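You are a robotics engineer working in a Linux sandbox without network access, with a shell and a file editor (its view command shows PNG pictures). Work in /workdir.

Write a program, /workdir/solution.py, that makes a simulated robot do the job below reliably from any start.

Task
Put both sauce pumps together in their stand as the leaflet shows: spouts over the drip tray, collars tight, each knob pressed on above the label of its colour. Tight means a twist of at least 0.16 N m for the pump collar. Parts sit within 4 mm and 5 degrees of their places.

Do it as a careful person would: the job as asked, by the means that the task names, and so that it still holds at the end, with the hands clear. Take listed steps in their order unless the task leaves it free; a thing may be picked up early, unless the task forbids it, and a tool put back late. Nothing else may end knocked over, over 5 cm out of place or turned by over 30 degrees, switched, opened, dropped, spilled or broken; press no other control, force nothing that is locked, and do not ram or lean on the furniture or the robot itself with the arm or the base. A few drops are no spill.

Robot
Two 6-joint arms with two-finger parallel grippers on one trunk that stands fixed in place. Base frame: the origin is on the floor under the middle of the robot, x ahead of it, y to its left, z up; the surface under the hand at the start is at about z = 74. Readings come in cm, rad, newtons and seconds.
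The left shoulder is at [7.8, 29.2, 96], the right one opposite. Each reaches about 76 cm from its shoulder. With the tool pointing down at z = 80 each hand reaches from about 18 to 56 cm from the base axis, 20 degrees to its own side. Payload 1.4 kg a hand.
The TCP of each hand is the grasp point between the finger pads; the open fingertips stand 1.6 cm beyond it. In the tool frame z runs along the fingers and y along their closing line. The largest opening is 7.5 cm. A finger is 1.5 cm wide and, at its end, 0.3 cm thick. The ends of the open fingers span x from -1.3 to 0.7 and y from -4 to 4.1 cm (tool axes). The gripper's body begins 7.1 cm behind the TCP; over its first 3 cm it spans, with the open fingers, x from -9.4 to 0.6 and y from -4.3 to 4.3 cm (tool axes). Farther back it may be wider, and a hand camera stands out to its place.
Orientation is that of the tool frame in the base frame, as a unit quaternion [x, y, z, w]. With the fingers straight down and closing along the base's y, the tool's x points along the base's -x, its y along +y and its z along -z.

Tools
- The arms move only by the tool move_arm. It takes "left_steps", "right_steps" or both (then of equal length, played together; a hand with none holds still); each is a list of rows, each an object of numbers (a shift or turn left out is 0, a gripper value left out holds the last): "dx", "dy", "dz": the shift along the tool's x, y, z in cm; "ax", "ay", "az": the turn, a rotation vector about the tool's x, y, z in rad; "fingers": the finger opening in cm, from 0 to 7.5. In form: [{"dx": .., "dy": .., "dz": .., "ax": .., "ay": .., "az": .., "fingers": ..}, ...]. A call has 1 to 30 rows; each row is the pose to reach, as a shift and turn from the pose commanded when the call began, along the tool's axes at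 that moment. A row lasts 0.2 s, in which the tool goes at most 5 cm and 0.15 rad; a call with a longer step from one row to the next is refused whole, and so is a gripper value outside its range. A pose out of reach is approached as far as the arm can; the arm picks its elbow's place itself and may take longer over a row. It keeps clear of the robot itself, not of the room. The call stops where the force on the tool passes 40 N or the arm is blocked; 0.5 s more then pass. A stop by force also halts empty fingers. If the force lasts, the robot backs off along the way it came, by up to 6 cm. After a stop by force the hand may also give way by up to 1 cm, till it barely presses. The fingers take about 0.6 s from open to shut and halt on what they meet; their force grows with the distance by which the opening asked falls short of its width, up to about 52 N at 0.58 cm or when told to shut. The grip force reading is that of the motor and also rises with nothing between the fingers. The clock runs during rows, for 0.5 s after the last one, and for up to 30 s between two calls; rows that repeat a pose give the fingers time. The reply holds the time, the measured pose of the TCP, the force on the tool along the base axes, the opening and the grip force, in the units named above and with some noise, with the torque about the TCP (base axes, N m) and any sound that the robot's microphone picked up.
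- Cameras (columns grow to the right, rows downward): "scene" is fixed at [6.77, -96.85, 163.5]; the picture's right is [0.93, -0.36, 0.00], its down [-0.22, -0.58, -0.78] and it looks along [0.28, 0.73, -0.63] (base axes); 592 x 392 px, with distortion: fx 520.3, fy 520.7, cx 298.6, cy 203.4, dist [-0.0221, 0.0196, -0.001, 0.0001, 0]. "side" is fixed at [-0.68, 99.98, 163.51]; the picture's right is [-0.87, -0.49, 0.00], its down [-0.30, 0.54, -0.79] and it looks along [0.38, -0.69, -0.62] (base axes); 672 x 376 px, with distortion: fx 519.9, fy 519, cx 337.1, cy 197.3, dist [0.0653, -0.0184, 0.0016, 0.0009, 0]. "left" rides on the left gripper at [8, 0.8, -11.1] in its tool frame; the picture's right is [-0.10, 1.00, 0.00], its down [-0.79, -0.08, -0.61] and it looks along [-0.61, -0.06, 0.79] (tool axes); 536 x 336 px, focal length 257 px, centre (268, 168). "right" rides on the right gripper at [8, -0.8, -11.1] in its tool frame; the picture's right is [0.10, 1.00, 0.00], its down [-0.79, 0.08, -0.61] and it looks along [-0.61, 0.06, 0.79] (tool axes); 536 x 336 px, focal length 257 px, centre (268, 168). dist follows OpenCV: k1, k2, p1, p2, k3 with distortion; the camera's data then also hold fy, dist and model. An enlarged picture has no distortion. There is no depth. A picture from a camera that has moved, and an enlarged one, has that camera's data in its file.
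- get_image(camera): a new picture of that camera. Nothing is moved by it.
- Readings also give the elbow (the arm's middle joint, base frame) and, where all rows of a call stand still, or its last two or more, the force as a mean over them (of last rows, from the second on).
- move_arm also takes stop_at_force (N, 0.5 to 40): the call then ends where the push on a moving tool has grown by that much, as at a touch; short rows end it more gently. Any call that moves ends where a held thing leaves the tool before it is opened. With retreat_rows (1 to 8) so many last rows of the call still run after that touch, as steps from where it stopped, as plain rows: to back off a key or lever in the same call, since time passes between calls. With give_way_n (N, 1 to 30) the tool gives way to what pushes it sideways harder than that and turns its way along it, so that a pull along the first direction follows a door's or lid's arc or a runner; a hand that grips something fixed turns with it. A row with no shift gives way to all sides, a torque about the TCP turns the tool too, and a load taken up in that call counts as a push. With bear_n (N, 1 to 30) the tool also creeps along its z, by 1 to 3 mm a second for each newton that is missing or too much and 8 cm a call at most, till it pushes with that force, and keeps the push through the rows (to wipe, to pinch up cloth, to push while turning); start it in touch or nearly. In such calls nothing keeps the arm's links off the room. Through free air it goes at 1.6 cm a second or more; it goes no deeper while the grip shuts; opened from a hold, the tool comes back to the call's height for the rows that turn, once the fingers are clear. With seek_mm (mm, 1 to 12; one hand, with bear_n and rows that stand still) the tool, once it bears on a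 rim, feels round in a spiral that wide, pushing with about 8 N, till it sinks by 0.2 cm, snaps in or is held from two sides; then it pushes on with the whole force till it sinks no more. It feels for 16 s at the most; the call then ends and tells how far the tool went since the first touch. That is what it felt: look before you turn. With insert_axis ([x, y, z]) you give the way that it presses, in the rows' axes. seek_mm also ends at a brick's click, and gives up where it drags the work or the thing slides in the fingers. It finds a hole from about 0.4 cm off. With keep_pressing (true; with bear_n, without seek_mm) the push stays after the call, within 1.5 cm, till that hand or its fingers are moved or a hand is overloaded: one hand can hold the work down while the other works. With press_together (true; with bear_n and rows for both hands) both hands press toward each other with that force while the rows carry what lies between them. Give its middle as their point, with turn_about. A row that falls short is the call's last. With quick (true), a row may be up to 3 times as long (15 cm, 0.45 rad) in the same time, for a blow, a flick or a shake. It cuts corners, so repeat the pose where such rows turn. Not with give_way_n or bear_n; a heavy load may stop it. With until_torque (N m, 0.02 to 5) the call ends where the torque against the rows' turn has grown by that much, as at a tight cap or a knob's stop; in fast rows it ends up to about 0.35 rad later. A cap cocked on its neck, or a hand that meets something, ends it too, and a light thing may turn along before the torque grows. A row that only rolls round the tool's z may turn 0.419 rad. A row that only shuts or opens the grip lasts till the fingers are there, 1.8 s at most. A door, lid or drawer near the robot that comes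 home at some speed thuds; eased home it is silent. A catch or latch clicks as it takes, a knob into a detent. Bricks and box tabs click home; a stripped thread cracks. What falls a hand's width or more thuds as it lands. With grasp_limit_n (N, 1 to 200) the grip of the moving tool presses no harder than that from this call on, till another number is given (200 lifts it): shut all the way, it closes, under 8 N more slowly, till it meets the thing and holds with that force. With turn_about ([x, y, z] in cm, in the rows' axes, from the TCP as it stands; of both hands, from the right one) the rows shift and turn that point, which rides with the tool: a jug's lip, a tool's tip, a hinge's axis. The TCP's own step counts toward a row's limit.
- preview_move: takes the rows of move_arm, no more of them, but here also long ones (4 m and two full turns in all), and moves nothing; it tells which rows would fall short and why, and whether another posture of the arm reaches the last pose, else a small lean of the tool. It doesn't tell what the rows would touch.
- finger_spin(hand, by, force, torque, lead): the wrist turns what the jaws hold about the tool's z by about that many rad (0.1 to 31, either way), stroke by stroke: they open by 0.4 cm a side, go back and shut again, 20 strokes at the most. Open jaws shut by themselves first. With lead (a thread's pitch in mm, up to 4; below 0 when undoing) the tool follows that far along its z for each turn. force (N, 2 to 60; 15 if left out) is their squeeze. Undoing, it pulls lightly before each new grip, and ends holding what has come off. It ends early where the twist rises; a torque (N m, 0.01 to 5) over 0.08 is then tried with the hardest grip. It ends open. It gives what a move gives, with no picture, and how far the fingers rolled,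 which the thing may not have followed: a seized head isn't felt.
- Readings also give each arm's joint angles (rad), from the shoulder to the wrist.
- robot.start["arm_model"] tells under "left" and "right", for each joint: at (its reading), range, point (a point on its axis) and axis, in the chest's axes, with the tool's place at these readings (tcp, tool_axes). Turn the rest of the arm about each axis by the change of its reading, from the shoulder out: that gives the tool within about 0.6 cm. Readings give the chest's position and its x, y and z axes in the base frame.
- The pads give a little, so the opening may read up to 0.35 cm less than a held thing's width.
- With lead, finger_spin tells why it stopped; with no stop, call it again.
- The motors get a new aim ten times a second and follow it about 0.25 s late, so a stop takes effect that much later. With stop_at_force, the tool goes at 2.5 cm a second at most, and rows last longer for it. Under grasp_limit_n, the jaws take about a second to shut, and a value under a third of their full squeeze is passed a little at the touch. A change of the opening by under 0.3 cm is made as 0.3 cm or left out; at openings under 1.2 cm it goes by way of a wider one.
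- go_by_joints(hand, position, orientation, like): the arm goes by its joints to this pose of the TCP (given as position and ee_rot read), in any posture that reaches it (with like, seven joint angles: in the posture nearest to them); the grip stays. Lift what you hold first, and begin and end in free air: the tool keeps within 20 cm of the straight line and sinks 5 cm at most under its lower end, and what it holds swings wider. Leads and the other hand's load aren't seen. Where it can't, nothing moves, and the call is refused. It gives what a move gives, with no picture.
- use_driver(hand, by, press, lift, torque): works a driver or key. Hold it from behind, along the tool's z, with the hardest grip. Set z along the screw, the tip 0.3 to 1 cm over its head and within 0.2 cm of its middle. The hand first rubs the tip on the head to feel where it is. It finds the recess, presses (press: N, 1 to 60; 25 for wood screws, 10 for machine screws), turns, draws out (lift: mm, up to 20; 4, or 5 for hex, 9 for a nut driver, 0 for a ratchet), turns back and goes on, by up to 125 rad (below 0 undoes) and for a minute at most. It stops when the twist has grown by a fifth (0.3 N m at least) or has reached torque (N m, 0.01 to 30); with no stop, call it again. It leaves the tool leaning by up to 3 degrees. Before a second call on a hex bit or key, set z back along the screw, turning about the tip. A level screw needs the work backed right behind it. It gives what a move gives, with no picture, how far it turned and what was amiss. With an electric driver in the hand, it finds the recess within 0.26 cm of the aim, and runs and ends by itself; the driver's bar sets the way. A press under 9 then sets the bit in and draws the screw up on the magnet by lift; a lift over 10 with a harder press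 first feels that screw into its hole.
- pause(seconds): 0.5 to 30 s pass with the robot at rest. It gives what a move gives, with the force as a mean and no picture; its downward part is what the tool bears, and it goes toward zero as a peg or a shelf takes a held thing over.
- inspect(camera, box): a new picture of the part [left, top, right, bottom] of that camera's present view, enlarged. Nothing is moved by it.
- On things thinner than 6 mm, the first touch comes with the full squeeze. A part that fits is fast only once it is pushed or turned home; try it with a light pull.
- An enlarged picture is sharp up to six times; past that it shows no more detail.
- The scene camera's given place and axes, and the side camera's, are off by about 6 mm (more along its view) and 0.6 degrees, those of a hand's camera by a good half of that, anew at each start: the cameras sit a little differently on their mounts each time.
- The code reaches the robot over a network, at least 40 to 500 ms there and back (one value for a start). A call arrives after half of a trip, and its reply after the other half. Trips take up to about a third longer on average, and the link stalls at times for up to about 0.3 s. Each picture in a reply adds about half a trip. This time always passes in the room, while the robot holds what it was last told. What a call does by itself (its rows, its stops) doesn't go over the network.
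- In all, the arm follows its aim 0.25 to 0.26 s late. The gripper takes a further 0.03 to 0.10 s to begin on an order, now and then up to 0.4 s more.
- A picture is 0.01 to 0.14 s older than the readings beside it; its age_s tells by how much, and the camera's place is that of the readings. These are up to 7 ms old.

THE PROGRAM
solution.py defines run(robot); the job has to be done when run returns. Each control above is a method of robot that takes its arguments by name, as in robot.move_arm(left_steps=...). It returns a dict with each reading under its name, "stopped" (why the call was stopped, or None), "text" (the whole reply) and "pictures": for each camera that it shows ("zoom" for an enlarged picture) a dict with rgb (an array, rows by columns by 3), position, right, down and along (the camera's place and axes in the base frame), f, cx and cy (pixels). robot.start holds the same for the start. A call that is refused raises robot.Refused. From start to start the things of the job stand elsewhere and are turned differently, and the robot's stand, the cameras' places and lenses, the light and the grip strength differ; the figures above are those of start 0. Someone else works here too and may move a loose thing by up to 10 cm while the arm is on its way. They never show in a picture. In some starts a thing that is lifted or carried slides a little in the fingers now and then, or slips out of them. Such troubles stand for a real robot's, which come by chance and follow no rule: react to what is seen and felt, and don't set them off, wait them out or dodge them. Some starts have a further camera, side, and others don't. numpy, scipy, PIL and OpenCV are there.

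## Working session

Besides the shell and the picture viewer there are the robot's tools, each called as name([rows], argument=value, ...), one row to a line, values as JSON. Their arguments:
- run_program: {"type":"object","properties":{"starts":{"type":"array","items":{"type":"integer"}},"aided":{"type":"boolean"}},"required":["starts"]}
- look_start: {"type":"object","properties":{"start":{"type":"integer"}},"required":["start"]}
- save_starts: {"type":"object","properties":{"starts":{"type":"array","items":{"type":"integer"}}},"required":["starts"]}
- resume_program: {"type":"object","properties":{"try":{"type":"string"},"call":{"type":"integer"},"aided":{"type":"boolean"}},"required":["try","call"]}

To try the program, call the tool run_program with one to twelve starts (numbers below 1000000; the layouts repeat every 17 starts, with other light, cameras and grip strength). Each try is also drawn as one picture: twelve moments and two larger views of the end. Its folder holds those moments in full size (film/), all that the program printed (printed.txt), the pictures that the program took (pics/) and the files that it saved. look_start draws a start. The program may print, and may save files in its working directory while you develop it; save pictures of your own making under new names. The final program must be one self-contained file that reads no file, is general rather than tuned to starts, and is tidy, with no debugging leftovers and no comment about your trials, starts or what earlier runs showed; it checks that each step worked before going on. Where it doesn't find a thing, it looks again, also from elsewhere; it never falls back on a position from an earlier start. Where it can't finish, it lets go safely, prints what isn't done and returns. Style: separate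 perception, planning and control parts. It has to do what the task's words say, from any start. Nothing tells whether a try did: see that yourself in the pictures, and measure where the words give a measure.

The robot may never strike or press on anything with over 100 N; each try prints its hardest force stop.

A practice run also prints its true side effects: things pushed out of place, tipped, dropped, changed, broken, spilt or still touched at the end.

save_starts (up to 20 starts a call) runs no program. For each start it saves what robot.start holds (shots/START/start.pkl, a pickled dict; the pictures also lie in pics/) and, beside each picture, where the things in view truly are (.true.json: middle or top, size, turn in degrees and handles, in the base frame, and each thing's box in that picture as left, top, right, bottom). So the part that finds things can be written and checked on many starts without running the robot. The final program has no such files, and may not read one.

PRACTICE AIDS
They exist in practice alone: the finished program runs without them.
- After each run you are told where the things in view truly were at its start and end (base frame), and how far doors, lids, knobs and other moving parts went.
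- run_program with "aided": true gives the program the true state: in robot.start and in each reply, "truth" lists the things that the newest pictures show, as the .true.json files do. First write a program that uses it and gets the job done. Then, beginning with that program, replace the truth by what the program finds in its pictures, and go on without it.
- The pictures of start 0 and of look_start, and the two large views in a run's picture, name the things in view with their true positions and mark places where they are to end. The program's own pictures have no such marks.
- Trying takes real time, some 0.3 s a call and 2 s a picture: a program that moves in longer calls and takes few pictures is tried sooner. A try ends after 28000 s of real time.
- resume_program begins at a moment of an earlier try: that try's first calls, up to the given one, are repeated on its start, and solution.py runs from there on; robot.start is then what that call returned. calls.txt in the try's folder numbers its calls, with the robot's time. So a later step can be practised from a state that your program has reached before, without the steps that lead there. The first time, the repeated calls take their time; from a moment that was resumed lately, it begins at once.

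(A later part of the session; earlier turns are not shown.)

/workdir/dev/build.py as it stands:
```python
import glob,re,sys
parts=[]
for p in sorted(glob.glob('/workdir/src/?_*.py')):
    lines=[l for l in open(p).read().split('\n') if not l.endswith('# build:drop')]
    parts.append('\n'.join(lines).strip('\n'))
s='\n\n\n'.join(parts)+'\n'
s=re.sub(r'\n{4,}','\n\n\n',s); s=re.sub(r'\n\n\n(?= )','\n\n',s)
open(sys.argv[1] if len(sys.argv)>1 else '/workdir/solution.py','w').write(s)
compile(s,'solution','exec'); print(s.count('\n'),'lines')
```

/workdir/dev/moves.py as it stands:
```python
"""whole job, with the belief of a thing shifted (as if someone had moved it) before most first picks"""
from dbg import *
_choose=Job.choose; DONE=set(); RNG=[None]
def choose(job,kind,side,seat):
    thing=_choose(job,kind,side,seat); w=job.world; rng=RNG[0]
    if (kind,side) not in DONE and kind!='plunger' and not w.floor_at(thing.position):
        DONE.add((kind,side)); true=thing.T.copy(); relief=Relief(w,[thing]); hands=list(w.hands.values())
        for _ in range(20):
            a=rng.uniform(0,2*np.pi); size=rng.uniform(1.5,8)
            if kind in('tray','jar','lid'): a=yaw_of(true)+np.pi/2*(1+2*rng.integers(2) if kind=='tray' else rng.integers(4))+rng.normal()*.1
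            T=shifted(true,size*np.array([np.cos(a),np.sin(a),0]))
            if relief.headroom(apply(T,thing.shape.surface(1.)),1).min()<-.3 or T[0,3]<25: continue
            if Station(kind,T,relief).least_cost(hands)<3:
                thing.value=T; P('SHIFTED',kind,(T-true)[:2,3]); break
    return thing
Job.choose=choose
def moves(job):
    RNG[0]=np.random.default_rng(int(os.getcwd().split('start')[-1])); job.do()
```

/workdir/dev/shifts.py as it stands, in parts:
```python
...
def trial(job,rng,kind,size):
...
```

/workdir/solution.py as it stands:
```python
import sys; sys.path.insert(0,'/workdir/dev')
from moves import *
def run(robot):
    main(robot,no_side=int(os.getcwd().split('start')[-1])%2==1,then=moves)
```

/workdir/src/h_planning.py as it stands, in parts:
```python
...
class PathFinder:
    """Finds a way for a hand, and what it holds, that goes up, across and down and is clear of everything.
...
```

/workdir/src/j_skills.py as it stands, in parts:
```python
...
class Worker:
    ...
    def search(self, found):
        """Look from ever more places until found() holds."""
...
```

run_program(starts=[165,166,167,168], aided=true)

```text
start 165: the program ran to its end; ended at 2098 s after 1076 calls; force stops 0; side effects: none; picture: runs/057_start165/film.png
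truly, at the start (base frame, cm): sauce jar middle [67.3, 12.8, 78.0], turned -106.0 degrees; pump lid middle [67.4, 29.0, 76.8], turned -71.0 degrees; pump barrel middle [54.0, 12.9, 79.0], turned -15.0 degrees; pump plunger middle [45.5, 26.2, 81.1], turned -90.0 degrees; sauce jar middle [68.6, -22.3, 78.0], turned 178.0 degrees; pump lid middle [61.9, -36.0, 76.8], turned -94.0 degrees; pump barrel middle [37.9, 23.0, 79.0], turned 103.0 degrees; pump plunger middle [45.5, 15.2, 81.1], turned -90.0 degrees; drip tray middle [41.1, -10.9, 74.9], turned 89.0 degrees; pump collar middle [56.3, -24.0, 75.4], turned -158.0 degrees; red pump knob middle [36.2, -34.8, 75.5], turned 135.0 degrees; pump collar middle [46.0, -26.8, 75.4], turned 23.0 degrees; yellow pump knob middle [47.3, -35.8, 75.5], turned -103.0 degrees; pizza box right lid wing middle [40.9, 64.7, 74.1], turned to 0.0 degrees (shut 90.0, open 0.0); pizza box lid flap middle [51.5, 53.9, 74.1], turned to 0.0 degrees (shut 90.0, open 0.0); herb dip pot middle [54.5, 42.5, 75.1], turned -80.0 degrees
truly, at the end (base frame, cm): sauce jar middle [61.4, 1.8, 78.4], turned -91.0 degrees; pump lid middle [59.5, 1.8, 84.5], turned -90.0 degrees; pump barrel middle [62.7, -8.8, 80.6], turned -43.0 degrees; pump plunger middle [62.5, 1.9, 82.9], turned -111.0 degrees; sauce jar middle [61.4, -8.8, 78.4], turned -92.0 degrees; pump lid middle [59.6, -8.8, 84.5], turned -90.0 degrees; pump barrel middle [62.6, 1.9, 80.6], turned 159.0 degrees; pump plunger middle [62.6, -8.8, 82.9], turned -120.0 degrees; drip tray middle [52.5, -3.4, 75.3], turned 90.0 degrees; pump collar middle [62.5, 1.8, 84.8], turned -138.0 degrees; red pump knob middle [62.5, 1.9, 89.9], turned 120.0 degrees; pump collar middle [62.7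, -8.8, 84.8], turned 40.0 degrees; yellow pump knob middle [62.6, -8.8, 89.9], turned -74.0 degrees; herb dip pot middle [54.5, 42.5, 75.1], turned -80.0 degrees; pizza box lid flap middle [51.5, 53.9, 74.1], turned to 0.0 degrees (shut 90.0, open 0.0); pizza box right lid wing middle [40.9, 64.7, 74.1], turned to 0.0 degrees (shut 90.0, open 0.0)
truly, parts that move: pizza box right lid wing turns from 90 (shut) to 0 (open) degrees: 0 at the start, 0 to 0 on the way, 0 at the end; pizza box lid flap turns from 90 (shut) to 0 (open) degrees: 0 at the start, 0 to 0 on the way, 0 at the end
Setback: the tray is not where it was.
41 TROUBLE the tray is not where it was 
Setback: the jar is not where it was.
96 TROUBLE the jar is not where it was 
Setback: the jar is not where it was.
152 TROUBLE the jar is not where it was 
Setback: the lid is not where it was.
212 TROUBLE the lid is not where it was 
Setback: the lid is not where it was.
258 TROUBLE the lid is not where it was 
Setback: the barrel is not where it was.
310 TROUBLE the barrel is not where it was 
Setback: the barrel is not where it was.
376 TROUBLE the barrel is not where it was 
Setback: the collar is not where it was.
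519 TROUBLE the collar is not where it was 
Setback: the collar is not where it was.
745 TROUBLE the collar is not where it was 
Setback: the knob is not where it was.
940 TROUBLE the knob is not where it was 
Setback: the knob is not where it was.
999 TROUBLE the knob is not where it was 
DONE 1076 1111 93

start 166: the program ran to its end; ended at 2193 s after 1285 calls; force stops 0; side effects: none; picture: runs/057_start166/film.png
truly, at the start (base frame, cm): sauce jar middle [50.5, 28.2, 78.0], turned 3.0 degrees; pump lid middle [67.2, 34.3, 76.8], turned 19.0 degrees; pump barrel middle [36.6, 41.3, 79.0], turned 23.0 degrees; pump plunger middle [40.5, 36.2, 81.1], turned -90.0 degrees; sauce jar middle [58.3, -11.9, 78.0], turned -177.0 degrees; pump lid middle [57.7, -27.6, 76.8], turned -87.0 degrees; pump barrel middle [32.2, 20.9, 79.0], turned -38.0 degrees; pump plunger middle [40.5, 25.2, 81.1], turned -90.0 degrees; drip tray middle [37.2, 2.7, 74.9], turned 77.0 degrees; pump collar middle [35.9, -16.6, 75.4], turned 124.0 degrees; red pump knob middle [44.5, -20.6, 75.5], turned 88.0 degrees; pump collar middle [65.9, -2.1, 75.4], turned 90.0 degrees; yellow pump knob middle [31.1, -28.4, 75.5], turned 116.0 degrees; herb dip pot middle [49.5, 52.5, 75.1], turned -80.0 degrees; chilli dip pot middle [60.5, 52.5, 75.1], turned -105.0 degrees
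truly, at the end (base frame, cm): sauce jar middle [56.5, 11.9, 78.4], turned -92.0 degrees; pump lid middle [54.7, 11.9, 84.5], turned -90.0 degrees; pump barrel middle [57.8, 11.9, 80.6], turned -25.0 degrees; pump plunger middle [57.9, 11.8, 82.9], turned -113.0 degrees; sauce jar middle [56.4, 1.2, 78.4], turned -92.0 degrees; pump lid middle [54.5, 1.2, 84.5], turned -90.0 degrees; pump barrel middle [57.6, 1.2, 80.6], turned -4.0 degrees; pump plunger middle [57.6, 1.3, 82.9], turned -103.0 degrees; drip tray middle [47.6, 6.6, 75.3], turned 90.0 degrees; pump collar middle [57.6, 1.2, 84.8], turned 170.0 degrees; red pump knob middle [57.9, 11.8, 89.9], turned 128.0 degrees; pump collar middle [57.8, 11.9, 84.8], turned 136.0 degrees; yellow pump knob middle [57.6, 1.3, 89.9], turned 81.0 degrees; herb dip pot middle [49.5, 52.5, 75.1], turned -80.0 degrees; pizza box lid flap middle [46.5, 63.9, 74.1], turned to 0.0 degrees (shut 90.0, open 0.0); chilli dip pot middle [60.5, 52.5, 75.1], turned -105.0 degrees
truly, parts that move: pizza box lid flap turns from 90 (shut) to 0 (open) degrees: 0 at the start, 0 to 0 on the way, 0 at the end
Setback: the tray is not where it was.
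115 TROUBLE the tray is not where it was 
Setback: the jar is not where it was.
171 TROUBLE the jar is not where it was 
Setback: the jar is not where it was.
232 TROUBLE the jar is not where it was 
Setback: the lid is not where it was.
304 TROUBLE the lid is not where it was 
Setback: the lid is not where it was.
369 TROUBLE the lid is not where it was 
Setback: the barrel is not where it was.
430 TROUBLE the barrel is not where it was 
Setback: the barrel is not where it was.
500 TROUBLE the barrel is not where it was 
Setback: the collar is not where it was.
674 TROUBLE the collar is not where it was 
Setback: the collar is not where it was.
921 TROUBLE the collar is not where it was 
Setback: the knob is not where it was.
1146 TROUBLE the knob is not where it was 
Setback: the knob is not where it was.
1219 TROUBLE the knob is not where it was 
DONE 1285 1237 146

start 167: the program ran to its end; ended at 1962 s after 1130 calls; force stops 0; side effects: none; picture: runs/057_start167/film.png
truly, at the start (base frame, cm): sauce jar middle [60.9, 10.0, 78.0], turned -9.0 degrees; pump lid middle [64.7, 22.9, 76.8], turned -91.0 degrees; pump barrel middle [52.9, 24.7, 79.0], turned -43.0 degrees; pump plunger middle [45.5, 21.2, 81.1], turned -90.0 degrees; sauce jar middle [60.7, -25.7, 78.0], turned -87.0 degrees; pump lid middle [66.7, -42.7, 76.8], turned 3.0 degrees; pump barrel middle [51.2, 10.2, 79.0], turned 37.0 degrees; pump plunger middle [45.5, 10.2, 81.1], turned -90.0 degrees; drip tray middle [37.2, -5.6, 74.9], turned 71.0 degrees; pump collar middle [40.2, -20.4, 75.4], turned 24.0 degrees; red pump knob middle [47.8, -19.1, 75.5], turned 29.0 degrees; pump collar middle [46.0, -31.5, 75.4], turned -143.0 degrees; yellow pump knob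 middle [56.0, -41.7, 75.5], turned -106.0 degrees; pizza box right lid wing middle [40.9, 59.7, 74.1], turned to 0.0 degrees (shut 90.0, open 0.0); pizza box lid flap middle [51.5, 48.9, 74.1], turned to 0.0 degrees (shut 90.0, open 0.0); herb dip pot middle [54.5, 37.5, 75.1], turned -80.0 degrees
truly, at the end (base frame, cm): sauce jar middle [61.5, -3.2, 78.4], turned -92.0 degrees; pump lid middle [59.6, -3.2, 84.5], turned -90.0 degrees; pump barrel middle [62.6, -3.3, 80.6], turned -8.0 degrees; pump plunger middle [62.6, -3.3, 82.9], turned -119.0 degrees; sauce jar middle [61.5, -13.8, 78.4], turned -92.0 degrees; pump lid middle [59.5, -13.8, 84.5], turned -90.0 degrees; pump barrel middle [62.6, -13.8, 80.6], turned -39.0 degrees; pump plunger middle [62.5, -13.8, 82.9], turned -123.0 degrees; drip tray middle [52.5, -8.5, 75.3], turned 90.0 degrees; pump collar middle [62.7, -3.2, 84.8], turned 33.0 degrees; red pump knob middle [62.6, -3.3, 89.9], turned 32.0 degrees; pump collar middle [62.6, -13.8, 84.8], turned -123.0 degrees; yellow pump knob middle [62.5, -13.8, 89.9], turned -79.0 degrees; herb dip pot middle [54.5, 37.5, 75.1], turned -80.0 degrees; pizza box lid flap middle [51.5, 48.9, 74.1], turned to 0.0 degrees (shut 90.0, open 0.0); pizza box right lid wing middle [40.9, 59.7, 74.1], turned to 0.0 degrees (shut 90.0, open 0.0)
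truly, parts that move: pizza box right lid wing turns from 90 (shut) to 0 (open) degrees: 0 at the start, 0 to 0 on the way, 0 at the end; pizza box lid flap turns from 90 (shut) to 0 (open) degrees: 0 at the start, 0 to 0 on the way, 0 at the end
Setback: the knob is not where it was.
41 TROUBLE the knob is not where it was 
Setback: the tray is not where it was.
70 TROUBLE the tray is not where it was 
Setback: the jar is not where it was.
120 TROUBLE the jar is not where it was 
Setback: the jar is not where it was.
177 TROUBLE the jar is not where it was 
Setback: the lid is not where it was.
261 TROUBLE the lid is not where it was 
Setback: the lid is not where it was.
326 TROUBLE the lid is not where it was 
Setback: the barrel is not where it was.
401 TROUBLE the barrel is not where it was 
Setback: the barrel is not where it was.
461 TROUBLE the barrel is not where it was 
Setback: the collar is not where it was.
602 TROUBLE the collar is not where it was 
Setback: the collar is not where it was.
824 TROUBLE the collar is not where it was 
Setback: the knob is not where it was.
1003 TROUBLE the knob is not where it was 
Setback: the knob is not where it was.
1062 TROUBLE the knob is not where it was 
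DONE 1130 1112 109

start 168: the program ran to its end; ended at 2782 s after 1360 calls; force stops 0; side effects: none; picture: runs/057_start168/film.png
truly, at the start (base frame, cm): sauce jar middle [37.1, 22.9, 78.0], turned 90.0 degrees; pump lid middle [67.4, 34.5, 76.8], turned -168.0 degrees; pump barrel middle [57.6, 29.8, 79.0], turned -15.0 degrees; pump plunger middle [45.5, 36.2, 81.1], turned -90.0 degrees; sauce jar middle [65.5, -10.5, 78.0], turned -64.0 degrees; pump lid middle [68.3, -27.9, 76.8], turned 44.0 degrees; pump barrel middle [54.9, 22.7, 79.0], turned -7.0 degrees; pump plunger middle [45.5, 25.2, 81.1], turned -90.0 degrees; drip tray middle [40.3, -1.5, 74.9], turned -121.0 degrees; pump collar middle [47.3, -17.5, 75.4], turned 50.0 degrees; red pump knob middle [37.8, -25.1, 75.5], turned -157.0 degrees; pump collar middle [50.0, -28.9, 75.4], turned 101.0 degrees; yellow pump knob middle [38.2, -34.1, 75.5], turned 18.0 degrees; herb dip pot middle [54.5, 52.5, 75.1], turned -80.0 degrees; pizza box right lid wing middle [40.9, 74.7, 74.1], turned to 0.0 degrees (shut 90.0, open 0.0); pizza box lid flap middle [51.5, 63.9, 74.1], turned to 0.0 degrees (shut 90.0, open 0.0)
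truly, at the end (base frame, cm): sauce jar middle [61.5, 11.8, 78.4], turned 88.0 degrees; pump lid middle [59.7, 11.8, 84.5], turned -90.0 degrees; pump barrel middle [62.8, 11.8, 80.6], turned -33.0 degrees; pump plunger middle [62.8, 11.8, 82.9], turned -120.0 degrees; sauce jar middle [61.5, 1.2, 78.4], turned -92.0 degrees; pump lid middle [59.6, 1.3, 84.5], turned -90.0 degrees; pump barrel middle [62.7, 1.3, 80.6], turned -42.0 degrees; pump plunger middle [62.8, 1.3, 82.9], turned -95.0 degrees; drip tray middle [52.4, 6.5, 75.3], turned -90.0 degrees; pump collar middle [62.8, 11.8, 84.8], turned 83.0 degrees; red pump knob middle [62.8, 11.8, 89.9], turned -113.0 degrees; pump collar middle [62.7, 1.3, 84.8], turned 123.0 degrees; yellow pump knob middle [62.8, 1.3, 89.9], turned 5.0 degrees; herb dip pot middle [54.5, 52.5, 75.1], turned -80.0 degrees
truly, parts that move: pizza box right lid wing turns from 90 (shut) to 0 (open) degrees: 0 at the start, 0 to 0 on the way, 0 at the end; pizza box lid flap turns from 90 (shut) to 0 (open) degrees: 0 at the start, 0 to 0 on the way, 0 at the end
Setback: the tray is not where it was.
44 TROUBLE the tray is not where it was 
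Setback: the jar is not where it was.
110 TROUBLE the jar is not where it was 
Setback: the jar is not where it was.
174 TROUBLE the jar is not where it was 
Setback: the lid is not where it was.
243 TROUBLE the lid is not where it was 
Setback: the lid is not where it was.
371 TROUBLE the lid is not where it was 
Setback: the barrel is not where it was.
463 TROUBLE the barrel is not where it was 
Setback: the barrel is not where it was.
541 TROUBLE the barrel is not where it was 
Setback: the collar is not where it was.
711 TROUBLE the collar is not where it was 
Setback: the collar is not where it was.
932 TROUBLE the collar is not where it was 
Setback: the knob is not where it was.
1206 TROUBLE the knob is not where it was 
Setback: the knob is not where it was.
1287 TROUBLE the knob is not where it was 
DONE 1360 1453 147
```

```bash
cd /workdir; python3 - <<'EOF'
import re,glob,collections,numpy as np
L=collections.defaultdict(list);A=collections.defaultdict(list);W=collections.Counter()
for f in glob.glob('runs/057_*/log.txt'):
    kind=None
    for l in open(f):
        m=re.search(r'MOVE (\w+)',l)
        if m: kind=m.group(1)
        m=re.search(r'(lifted|arrived) \[([^\]]*)\]',l)
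        if m: (L if m.group(1)=='lifted' else A)[kind].append([float(x) for x in m.group(2).split()])
        m=re.search(r'way (\w+) (\(.*?\))',l)
        if m: W[m.group(1)!='empty',m.group(2)]+=1
for k in L: print(k,'lift z',np.array(L[k])[:,2].round(1),'arr z',np.array(A[k])[:,2].round(1))
print(W)
EOF
grep -h " way " runs/057_*/log.txt | grep -v empty | awk '{print $3,$4,$5,$6,$7,$9,$10,$11}' | sort | awk '{printf "%s | ", $0; if(NR%5==0) print ""}' | cut -c1-200; echo; grep -n -E "MOVE|lined|down|bear|SAVED|OFF" runs/057_start168/log.txt | sed -n '/lid/,/barrel/p' | cut -c1-130 | head -50
```

```text
tray lift z [-0.8 -0.6 -0.8 -0.6] arr z [0.9 0.9 0.5 0.8]
jar lift z [-0.6 -1.8 -1.2 -1.5 -0.7 -1.2 -1.  -0.6 -2.  -1.8] arr z [ 1.  -0.4  1.1  0.6  0.7  0.6  0.9  0.9 -0.3 -0.9]
lid lift z [-1.9 -1.1 -1.6 -0.9 -1.5 -1.6 -0.7 -1.7 -1.5 -1.6 -1.8] arr z [ 1.1  1.2  0.5  1.1 -0.7  0.9  1.   0.3  1.2  0.2 -0.6]
barrel lift z [-0.9 -1.  -1.2 -0.8 -0.3 -0.5 -1.8 -0.6] arr z [ 1.2  1.2 -0.1  1.4  1.   1.1 -0.7  1. ]
plunger lift z [-0.4 -0.5 -0.9 -1.  -0.3 -0.4 -0.9 -0.5] arr z [ 1.5  1.3  1.2 -0.4  1.6  1.1 -0.1  1.8]
collar lift z [-1.  -0.3 -0.3 -0.4 -1.2 -0.6 -0.3 -0.6 -0.4] arr z [0.2 0.2 1.4 1.  0.8 1.4 1.4 0.3 1.2]
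knob lift z [-1.  -0.2 -0.4 -0.6 -1.  -0.3 -0.2 -0.4] arr z [0.1 1.3 1.3 0.9 0.2 1.5 1.4 1.5]
Counter({(False, '(4, 2.7)'): 234, (True, '(4, 2.7)'): 58})
barrel (4, 2.7) 1 2 87 100 97 | barrel (4, 2.7) 1 2 87 99 97 | barrel (4, 2.7) 1 2 87 99 97 | barrel (4, 2.7) 1 2 87 99 97 | barrel (4, 2.7) 1 2 88 101 97 | 
barrel (4, 2.7) 2 2 87 101 97 | barrel (4, 2.7) 3 2 87 101 97 | barrel (4, 2.7) 3 2 88 101 97 | collar (4, 2.7) 1 2 79 92 78 | collar (4, 2.7) 1 2 79 96 94 | 
collar (4, 2.7) 1 2 80 96 94 | collar (4, 2.7) 1 2 80 96 94 | collar (4, 2.7) 1 2 80 96 94 | collar (4, 2.7) 1 2 80 96 94 | collar (4, 2.7) 1 2 80 96 94 | 
collar (4, 2.7) 1 2 80 96 94 | collar (4, 2.7) 2 2 79 96 94 | jar (4, 2.7) 1 2 85 91 89 | jar (4, 2.7) 1 2 85 92 90 | jar (4, 2.7) 1 3 85 93 89 | 
jar (4, 2.7) 2 2 84 90 84 | jar (4, 2.7) 2 2 84 91 89 | jar (4, 2.7) 2 3 83 93 89 | jar (4, 2.7) 3 2 85 98 89 | jar (4, 2.7) 4 2 84 95 84 | 
jar (4, 2.7) 5 2 83 91 89 | jar (4, 2.7) 5 2 83 91 89 | knob (4, 2.7) 1 2 80 97 95 | knob (4, 2.7) 1 2 80 97 95 | knob (4, 2.7) 1 2 80 97 95 | 
knob (4, 2.7) 1 2 80 97 95 | knob (4, 2.7) 1 2 80 97 95 | knob (4, 2.7) 1 2 80 97 95 | knob (4, 2.7) 1 2 80 97 95 | knob (4, 2.7) 1 2 80 97 95 | 
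lid (4, 2.7) 1 2 80 90 88 | lid (4, 2.7) 1 2 80 90 88 | lid (4, 2.7) 1 2 80 94 88 | lid (4, 2.7) 14 11 79 105 88 | lid (4, 2.7) 2 2 79 90 79 | 
lid (4, 2.7) 2 2 79 90 88 | lid (4, 2.7) 2 2 79 90 88 | lid (4, 2.7) 2 2 79 90 88 | lid (4, 2.7) 2 2 79 90 88 | lid (4, 2.7) 2 2 79 91 79 | 
lid (4, 2.7) 2 2 79 94 79 | plunger (4, 2.7) 3 2 90 102 100 | plunger (4, 2.7) 3 2 90 102 100 | plunger (4, 2.7) 3 2 90 102 100 | plunger (4, 2.7) 3 2 90 103 100 | 
plunger (4, 2.7) 3 2 90 103 101 | plunger (4, 2.7) 3 2 90 103 101 | plunger (4, 2.7) 3 2 90 103 101 | plunger (4, 2.7) 3 2 90 103 101 | tray (4, 2.7) 1 2 79 82 80 | 
tray (4, 2.7) 1 2 79 82 80 | tray (4, 2.7) 1 2 79 83 80 | tray (4, 2.7) 1 2 80 82 80 | 

235:[237] MOVE lid [67. 38. 74.] -78 tilt 0 cost 2.8 left p 46 h -8 -30 to [39.  3. 74.] -100 t239
242:[243] OFF TRUTH lid [ 1.07 -5.53  0.01] tilt 0 0
260:[264] MOVE lid [67. 33. 74.] -78 tilt 0 cost 4.0 left p 38 h -8 10 to [38. -6. 74.] -60 t263
274:[288]    down [ 0.2  -0.14  0.23] 0.8
275:[289]    down [0.4  0.05 0.14] 0.8
279:[297] MOVE lid [38. -7. 74.] -60 tilt 0 cost 2.6 left p 46 h -70 -10 to [61. 12. 82.] 0 t294
300:[328]    lined up [4.7, 1.1, 1.6, 1.6, 1.2, 0.9, 0.4] [-0.02 -0.03  1.23] [0.58 0.53 0.88]
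301:[329]    down [ 0.34 -0.12  0.91] 0.8
302:[330]    bear [ 0.07 -0.15  0.74]
310:[341]    lined up [2.2, 2.4, 1.1, 2.6, 1.3, 1.3, 1.3] [-0.1   0.07  1.24] [0.62 0.65 0.7 ]
311:[342]    down [ 0.4  -0.19  0.64] 0.8
312:[343]    down [ 0.53 -0.09  0.58] 0.8
313:[344]    bear [ 0.26 -0.08  0.53]
318:[355]    lined up [2.4, 1.6, 2.0, 0.8, 1.3, 1.5, 0.9] [-0.11  0.1   1.11] [0.35 0.52 0.51]
319:[356]    down [ 0.04 -0.08  0.59] 0.8
320:[357]    down [0.08 0.07 0.03] 0.8
325:[365] SAVED lid1
327:[365] MOVE lid [ 73. -31.  74.] 135 tilt 0 cost 3.2 right p 50 h 5 -30 to [39.  0. 74.] 100 t388
334:[371] OFF TRUTH lid [-5.9   4.64  0.01] tilt 0 0
352:[388] MOVE lid [ 67. -26.  74.] 135 tilt 0 cost 2.9 right p 42 h -15 130 to [39.  3. 74.] -80 t414
367:[410]    down [0.02 0.19 0.26] 0.8
368:[411]    down [-0.19  0.3   0.18] 0.8
369:[412]    bear [-0.08  0.14  0.16]
373:[419] MOVE lid [39.  3. 74.] -80 tilt 0 cost 3.2 left p 50 h -100 -20 to [61.  1. 82.] 0 t449
395:[448]    lined up [4.7, 0.6] [-0.04  0.05  1.28] [0.27 0.21 0.28]
396:[449]    down [-0.08 -0.11  0.57] 0.8
397:[450]    down [ 0.15  0.1  -0.  ] 0.8
402:[458] SAVED lid-1
404:[458] MOVE barrel [50. 20. 74.] 0 tilt 0 cost 3.9 left p 58 h 30 -9 to [63.  1. 76.] 1 t489
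```

```bash
cd /workdir && grep -n -B14 "way lid (4, 2.7) 14" runs/057_*/log.txt | grep -E "MOVE|way|lifted" | cut -c1-160; grep -c "OFF TRUTH" runs/057_*/log.txt; grep -h "OFF TRUTH" runs/057_*/log.txt | awk '{x=$0; gsub(/[\[\]]/," ",x); split(x,a," "); if (a[5]*a[5]+a[6]*a[6]<1.5) print $0}' | head -20; grep -h "released" runs/057_*/log.txt | cut -c1-90 | awk 'NR%3==0' | head -20
```

```text
runs/057_start167/log.txt-324-[275] MOVE lid [67. 23. 74.] -1 tilt 0 cost 4.2 left p 50 h -21 -20 to [62. -3. 82.] 0 t240
runs/057_start167/log.txt-325-[275]    way empty (4, 2.7) 1 4 z 96 97 83
runs/057_start167/log.txt-334-[287]    lifted [-0.62  0.06 -1.54] [  0.87 -19.48  -9.85  -3.23  -1.12  -0.77]
runs/057_start167/log.txt:335:[287]    way lid (4, 2.7) 14 11 z 79 105 88
runs/057_start165/log.txt:3
runs/057_start166/log.txt:2
runs/057_start167/log.txt:4
runs/057_start168/log.txt:7
[376] OFF TRUTH barrel [ 0.24 -0.3  -0.04] tilt 0 0
[208]    released [ 0.    0.1  -0.01] [ 0.1  -0.15 -0.57]
[371]    released [ 0.07  0.06 -0.04] [  0.11  -0.21 -29.94]
[514]    released [ 0.03 -0.21  0.  ] [ -0.49  -0.3  -69.57]
[995]    released [-0.08 -0.04 -0.25] [-0.41 -0.49  2.36]
[166]    released [-0.15 -0.09 -0.01] [-0.   -0.12  0.26]
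[363]    released [0.2  0.07 0.04] [ 0.1  -0.06  0.13]
[584]    released [ 0.09 -0.05 -0.04] [ -0.12  -0.34 -44.91]
[735]    released [-0.06  0.24  0.01] [-0.02 -0.06  8.91]
[1213]    released [ 0.02 -0.01 -0.08] [ 0.09 -0.19 69.94]
[172]    released [ 0.16  0.03 -0.02] [0.01 0.14 0.09]
[321]    released [ 0.09 -0.17  0.08] [-0.04  0.02 -0.65]
[456]    released [ 0.11  0.04 -0.07] [  0.29   0.06 -73.42]
[598]    released [0.08 0.02 0.  ] [  0.04   0.01 -59.67]
[1058]    released [-0.08 -0.1  -0.07] [-0.49 -0.04 46.37]
[168]    released [-0.01  0.19 -0.02] [ 0.16  0.12 -0.38]
[365]    released [0.12 0.13 0.03] [ 0.05  0.01 -0.38]
[536]    released [ 0.17 -0.02 -0.06] [ -0.31  -0.49 -42.68]
[706]    released [-0.05  0.07 -0.  ] [  0.27  -0.21 -20.07]
[1282]    released [-0.03 -0.05 -0.06] [-0.09 -0.41 73.34]
```

```bash
cd /workdir && python3 dev/build.py && python3 dev/unused.py | head -3 && cp solution.py dev/fallback_058.py
```

```text
2939 lines
unused: []
long lines []
['                print(f"Setback: {reason}.")', '            print(f"The hands could not be drawn back: {further}.")', '        print(f"Stopped: {trouble}. Not done: {\', \'.join(self.open_steps) or \'the last check\'}.")', '        print("Both pumps are put together.")']
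```

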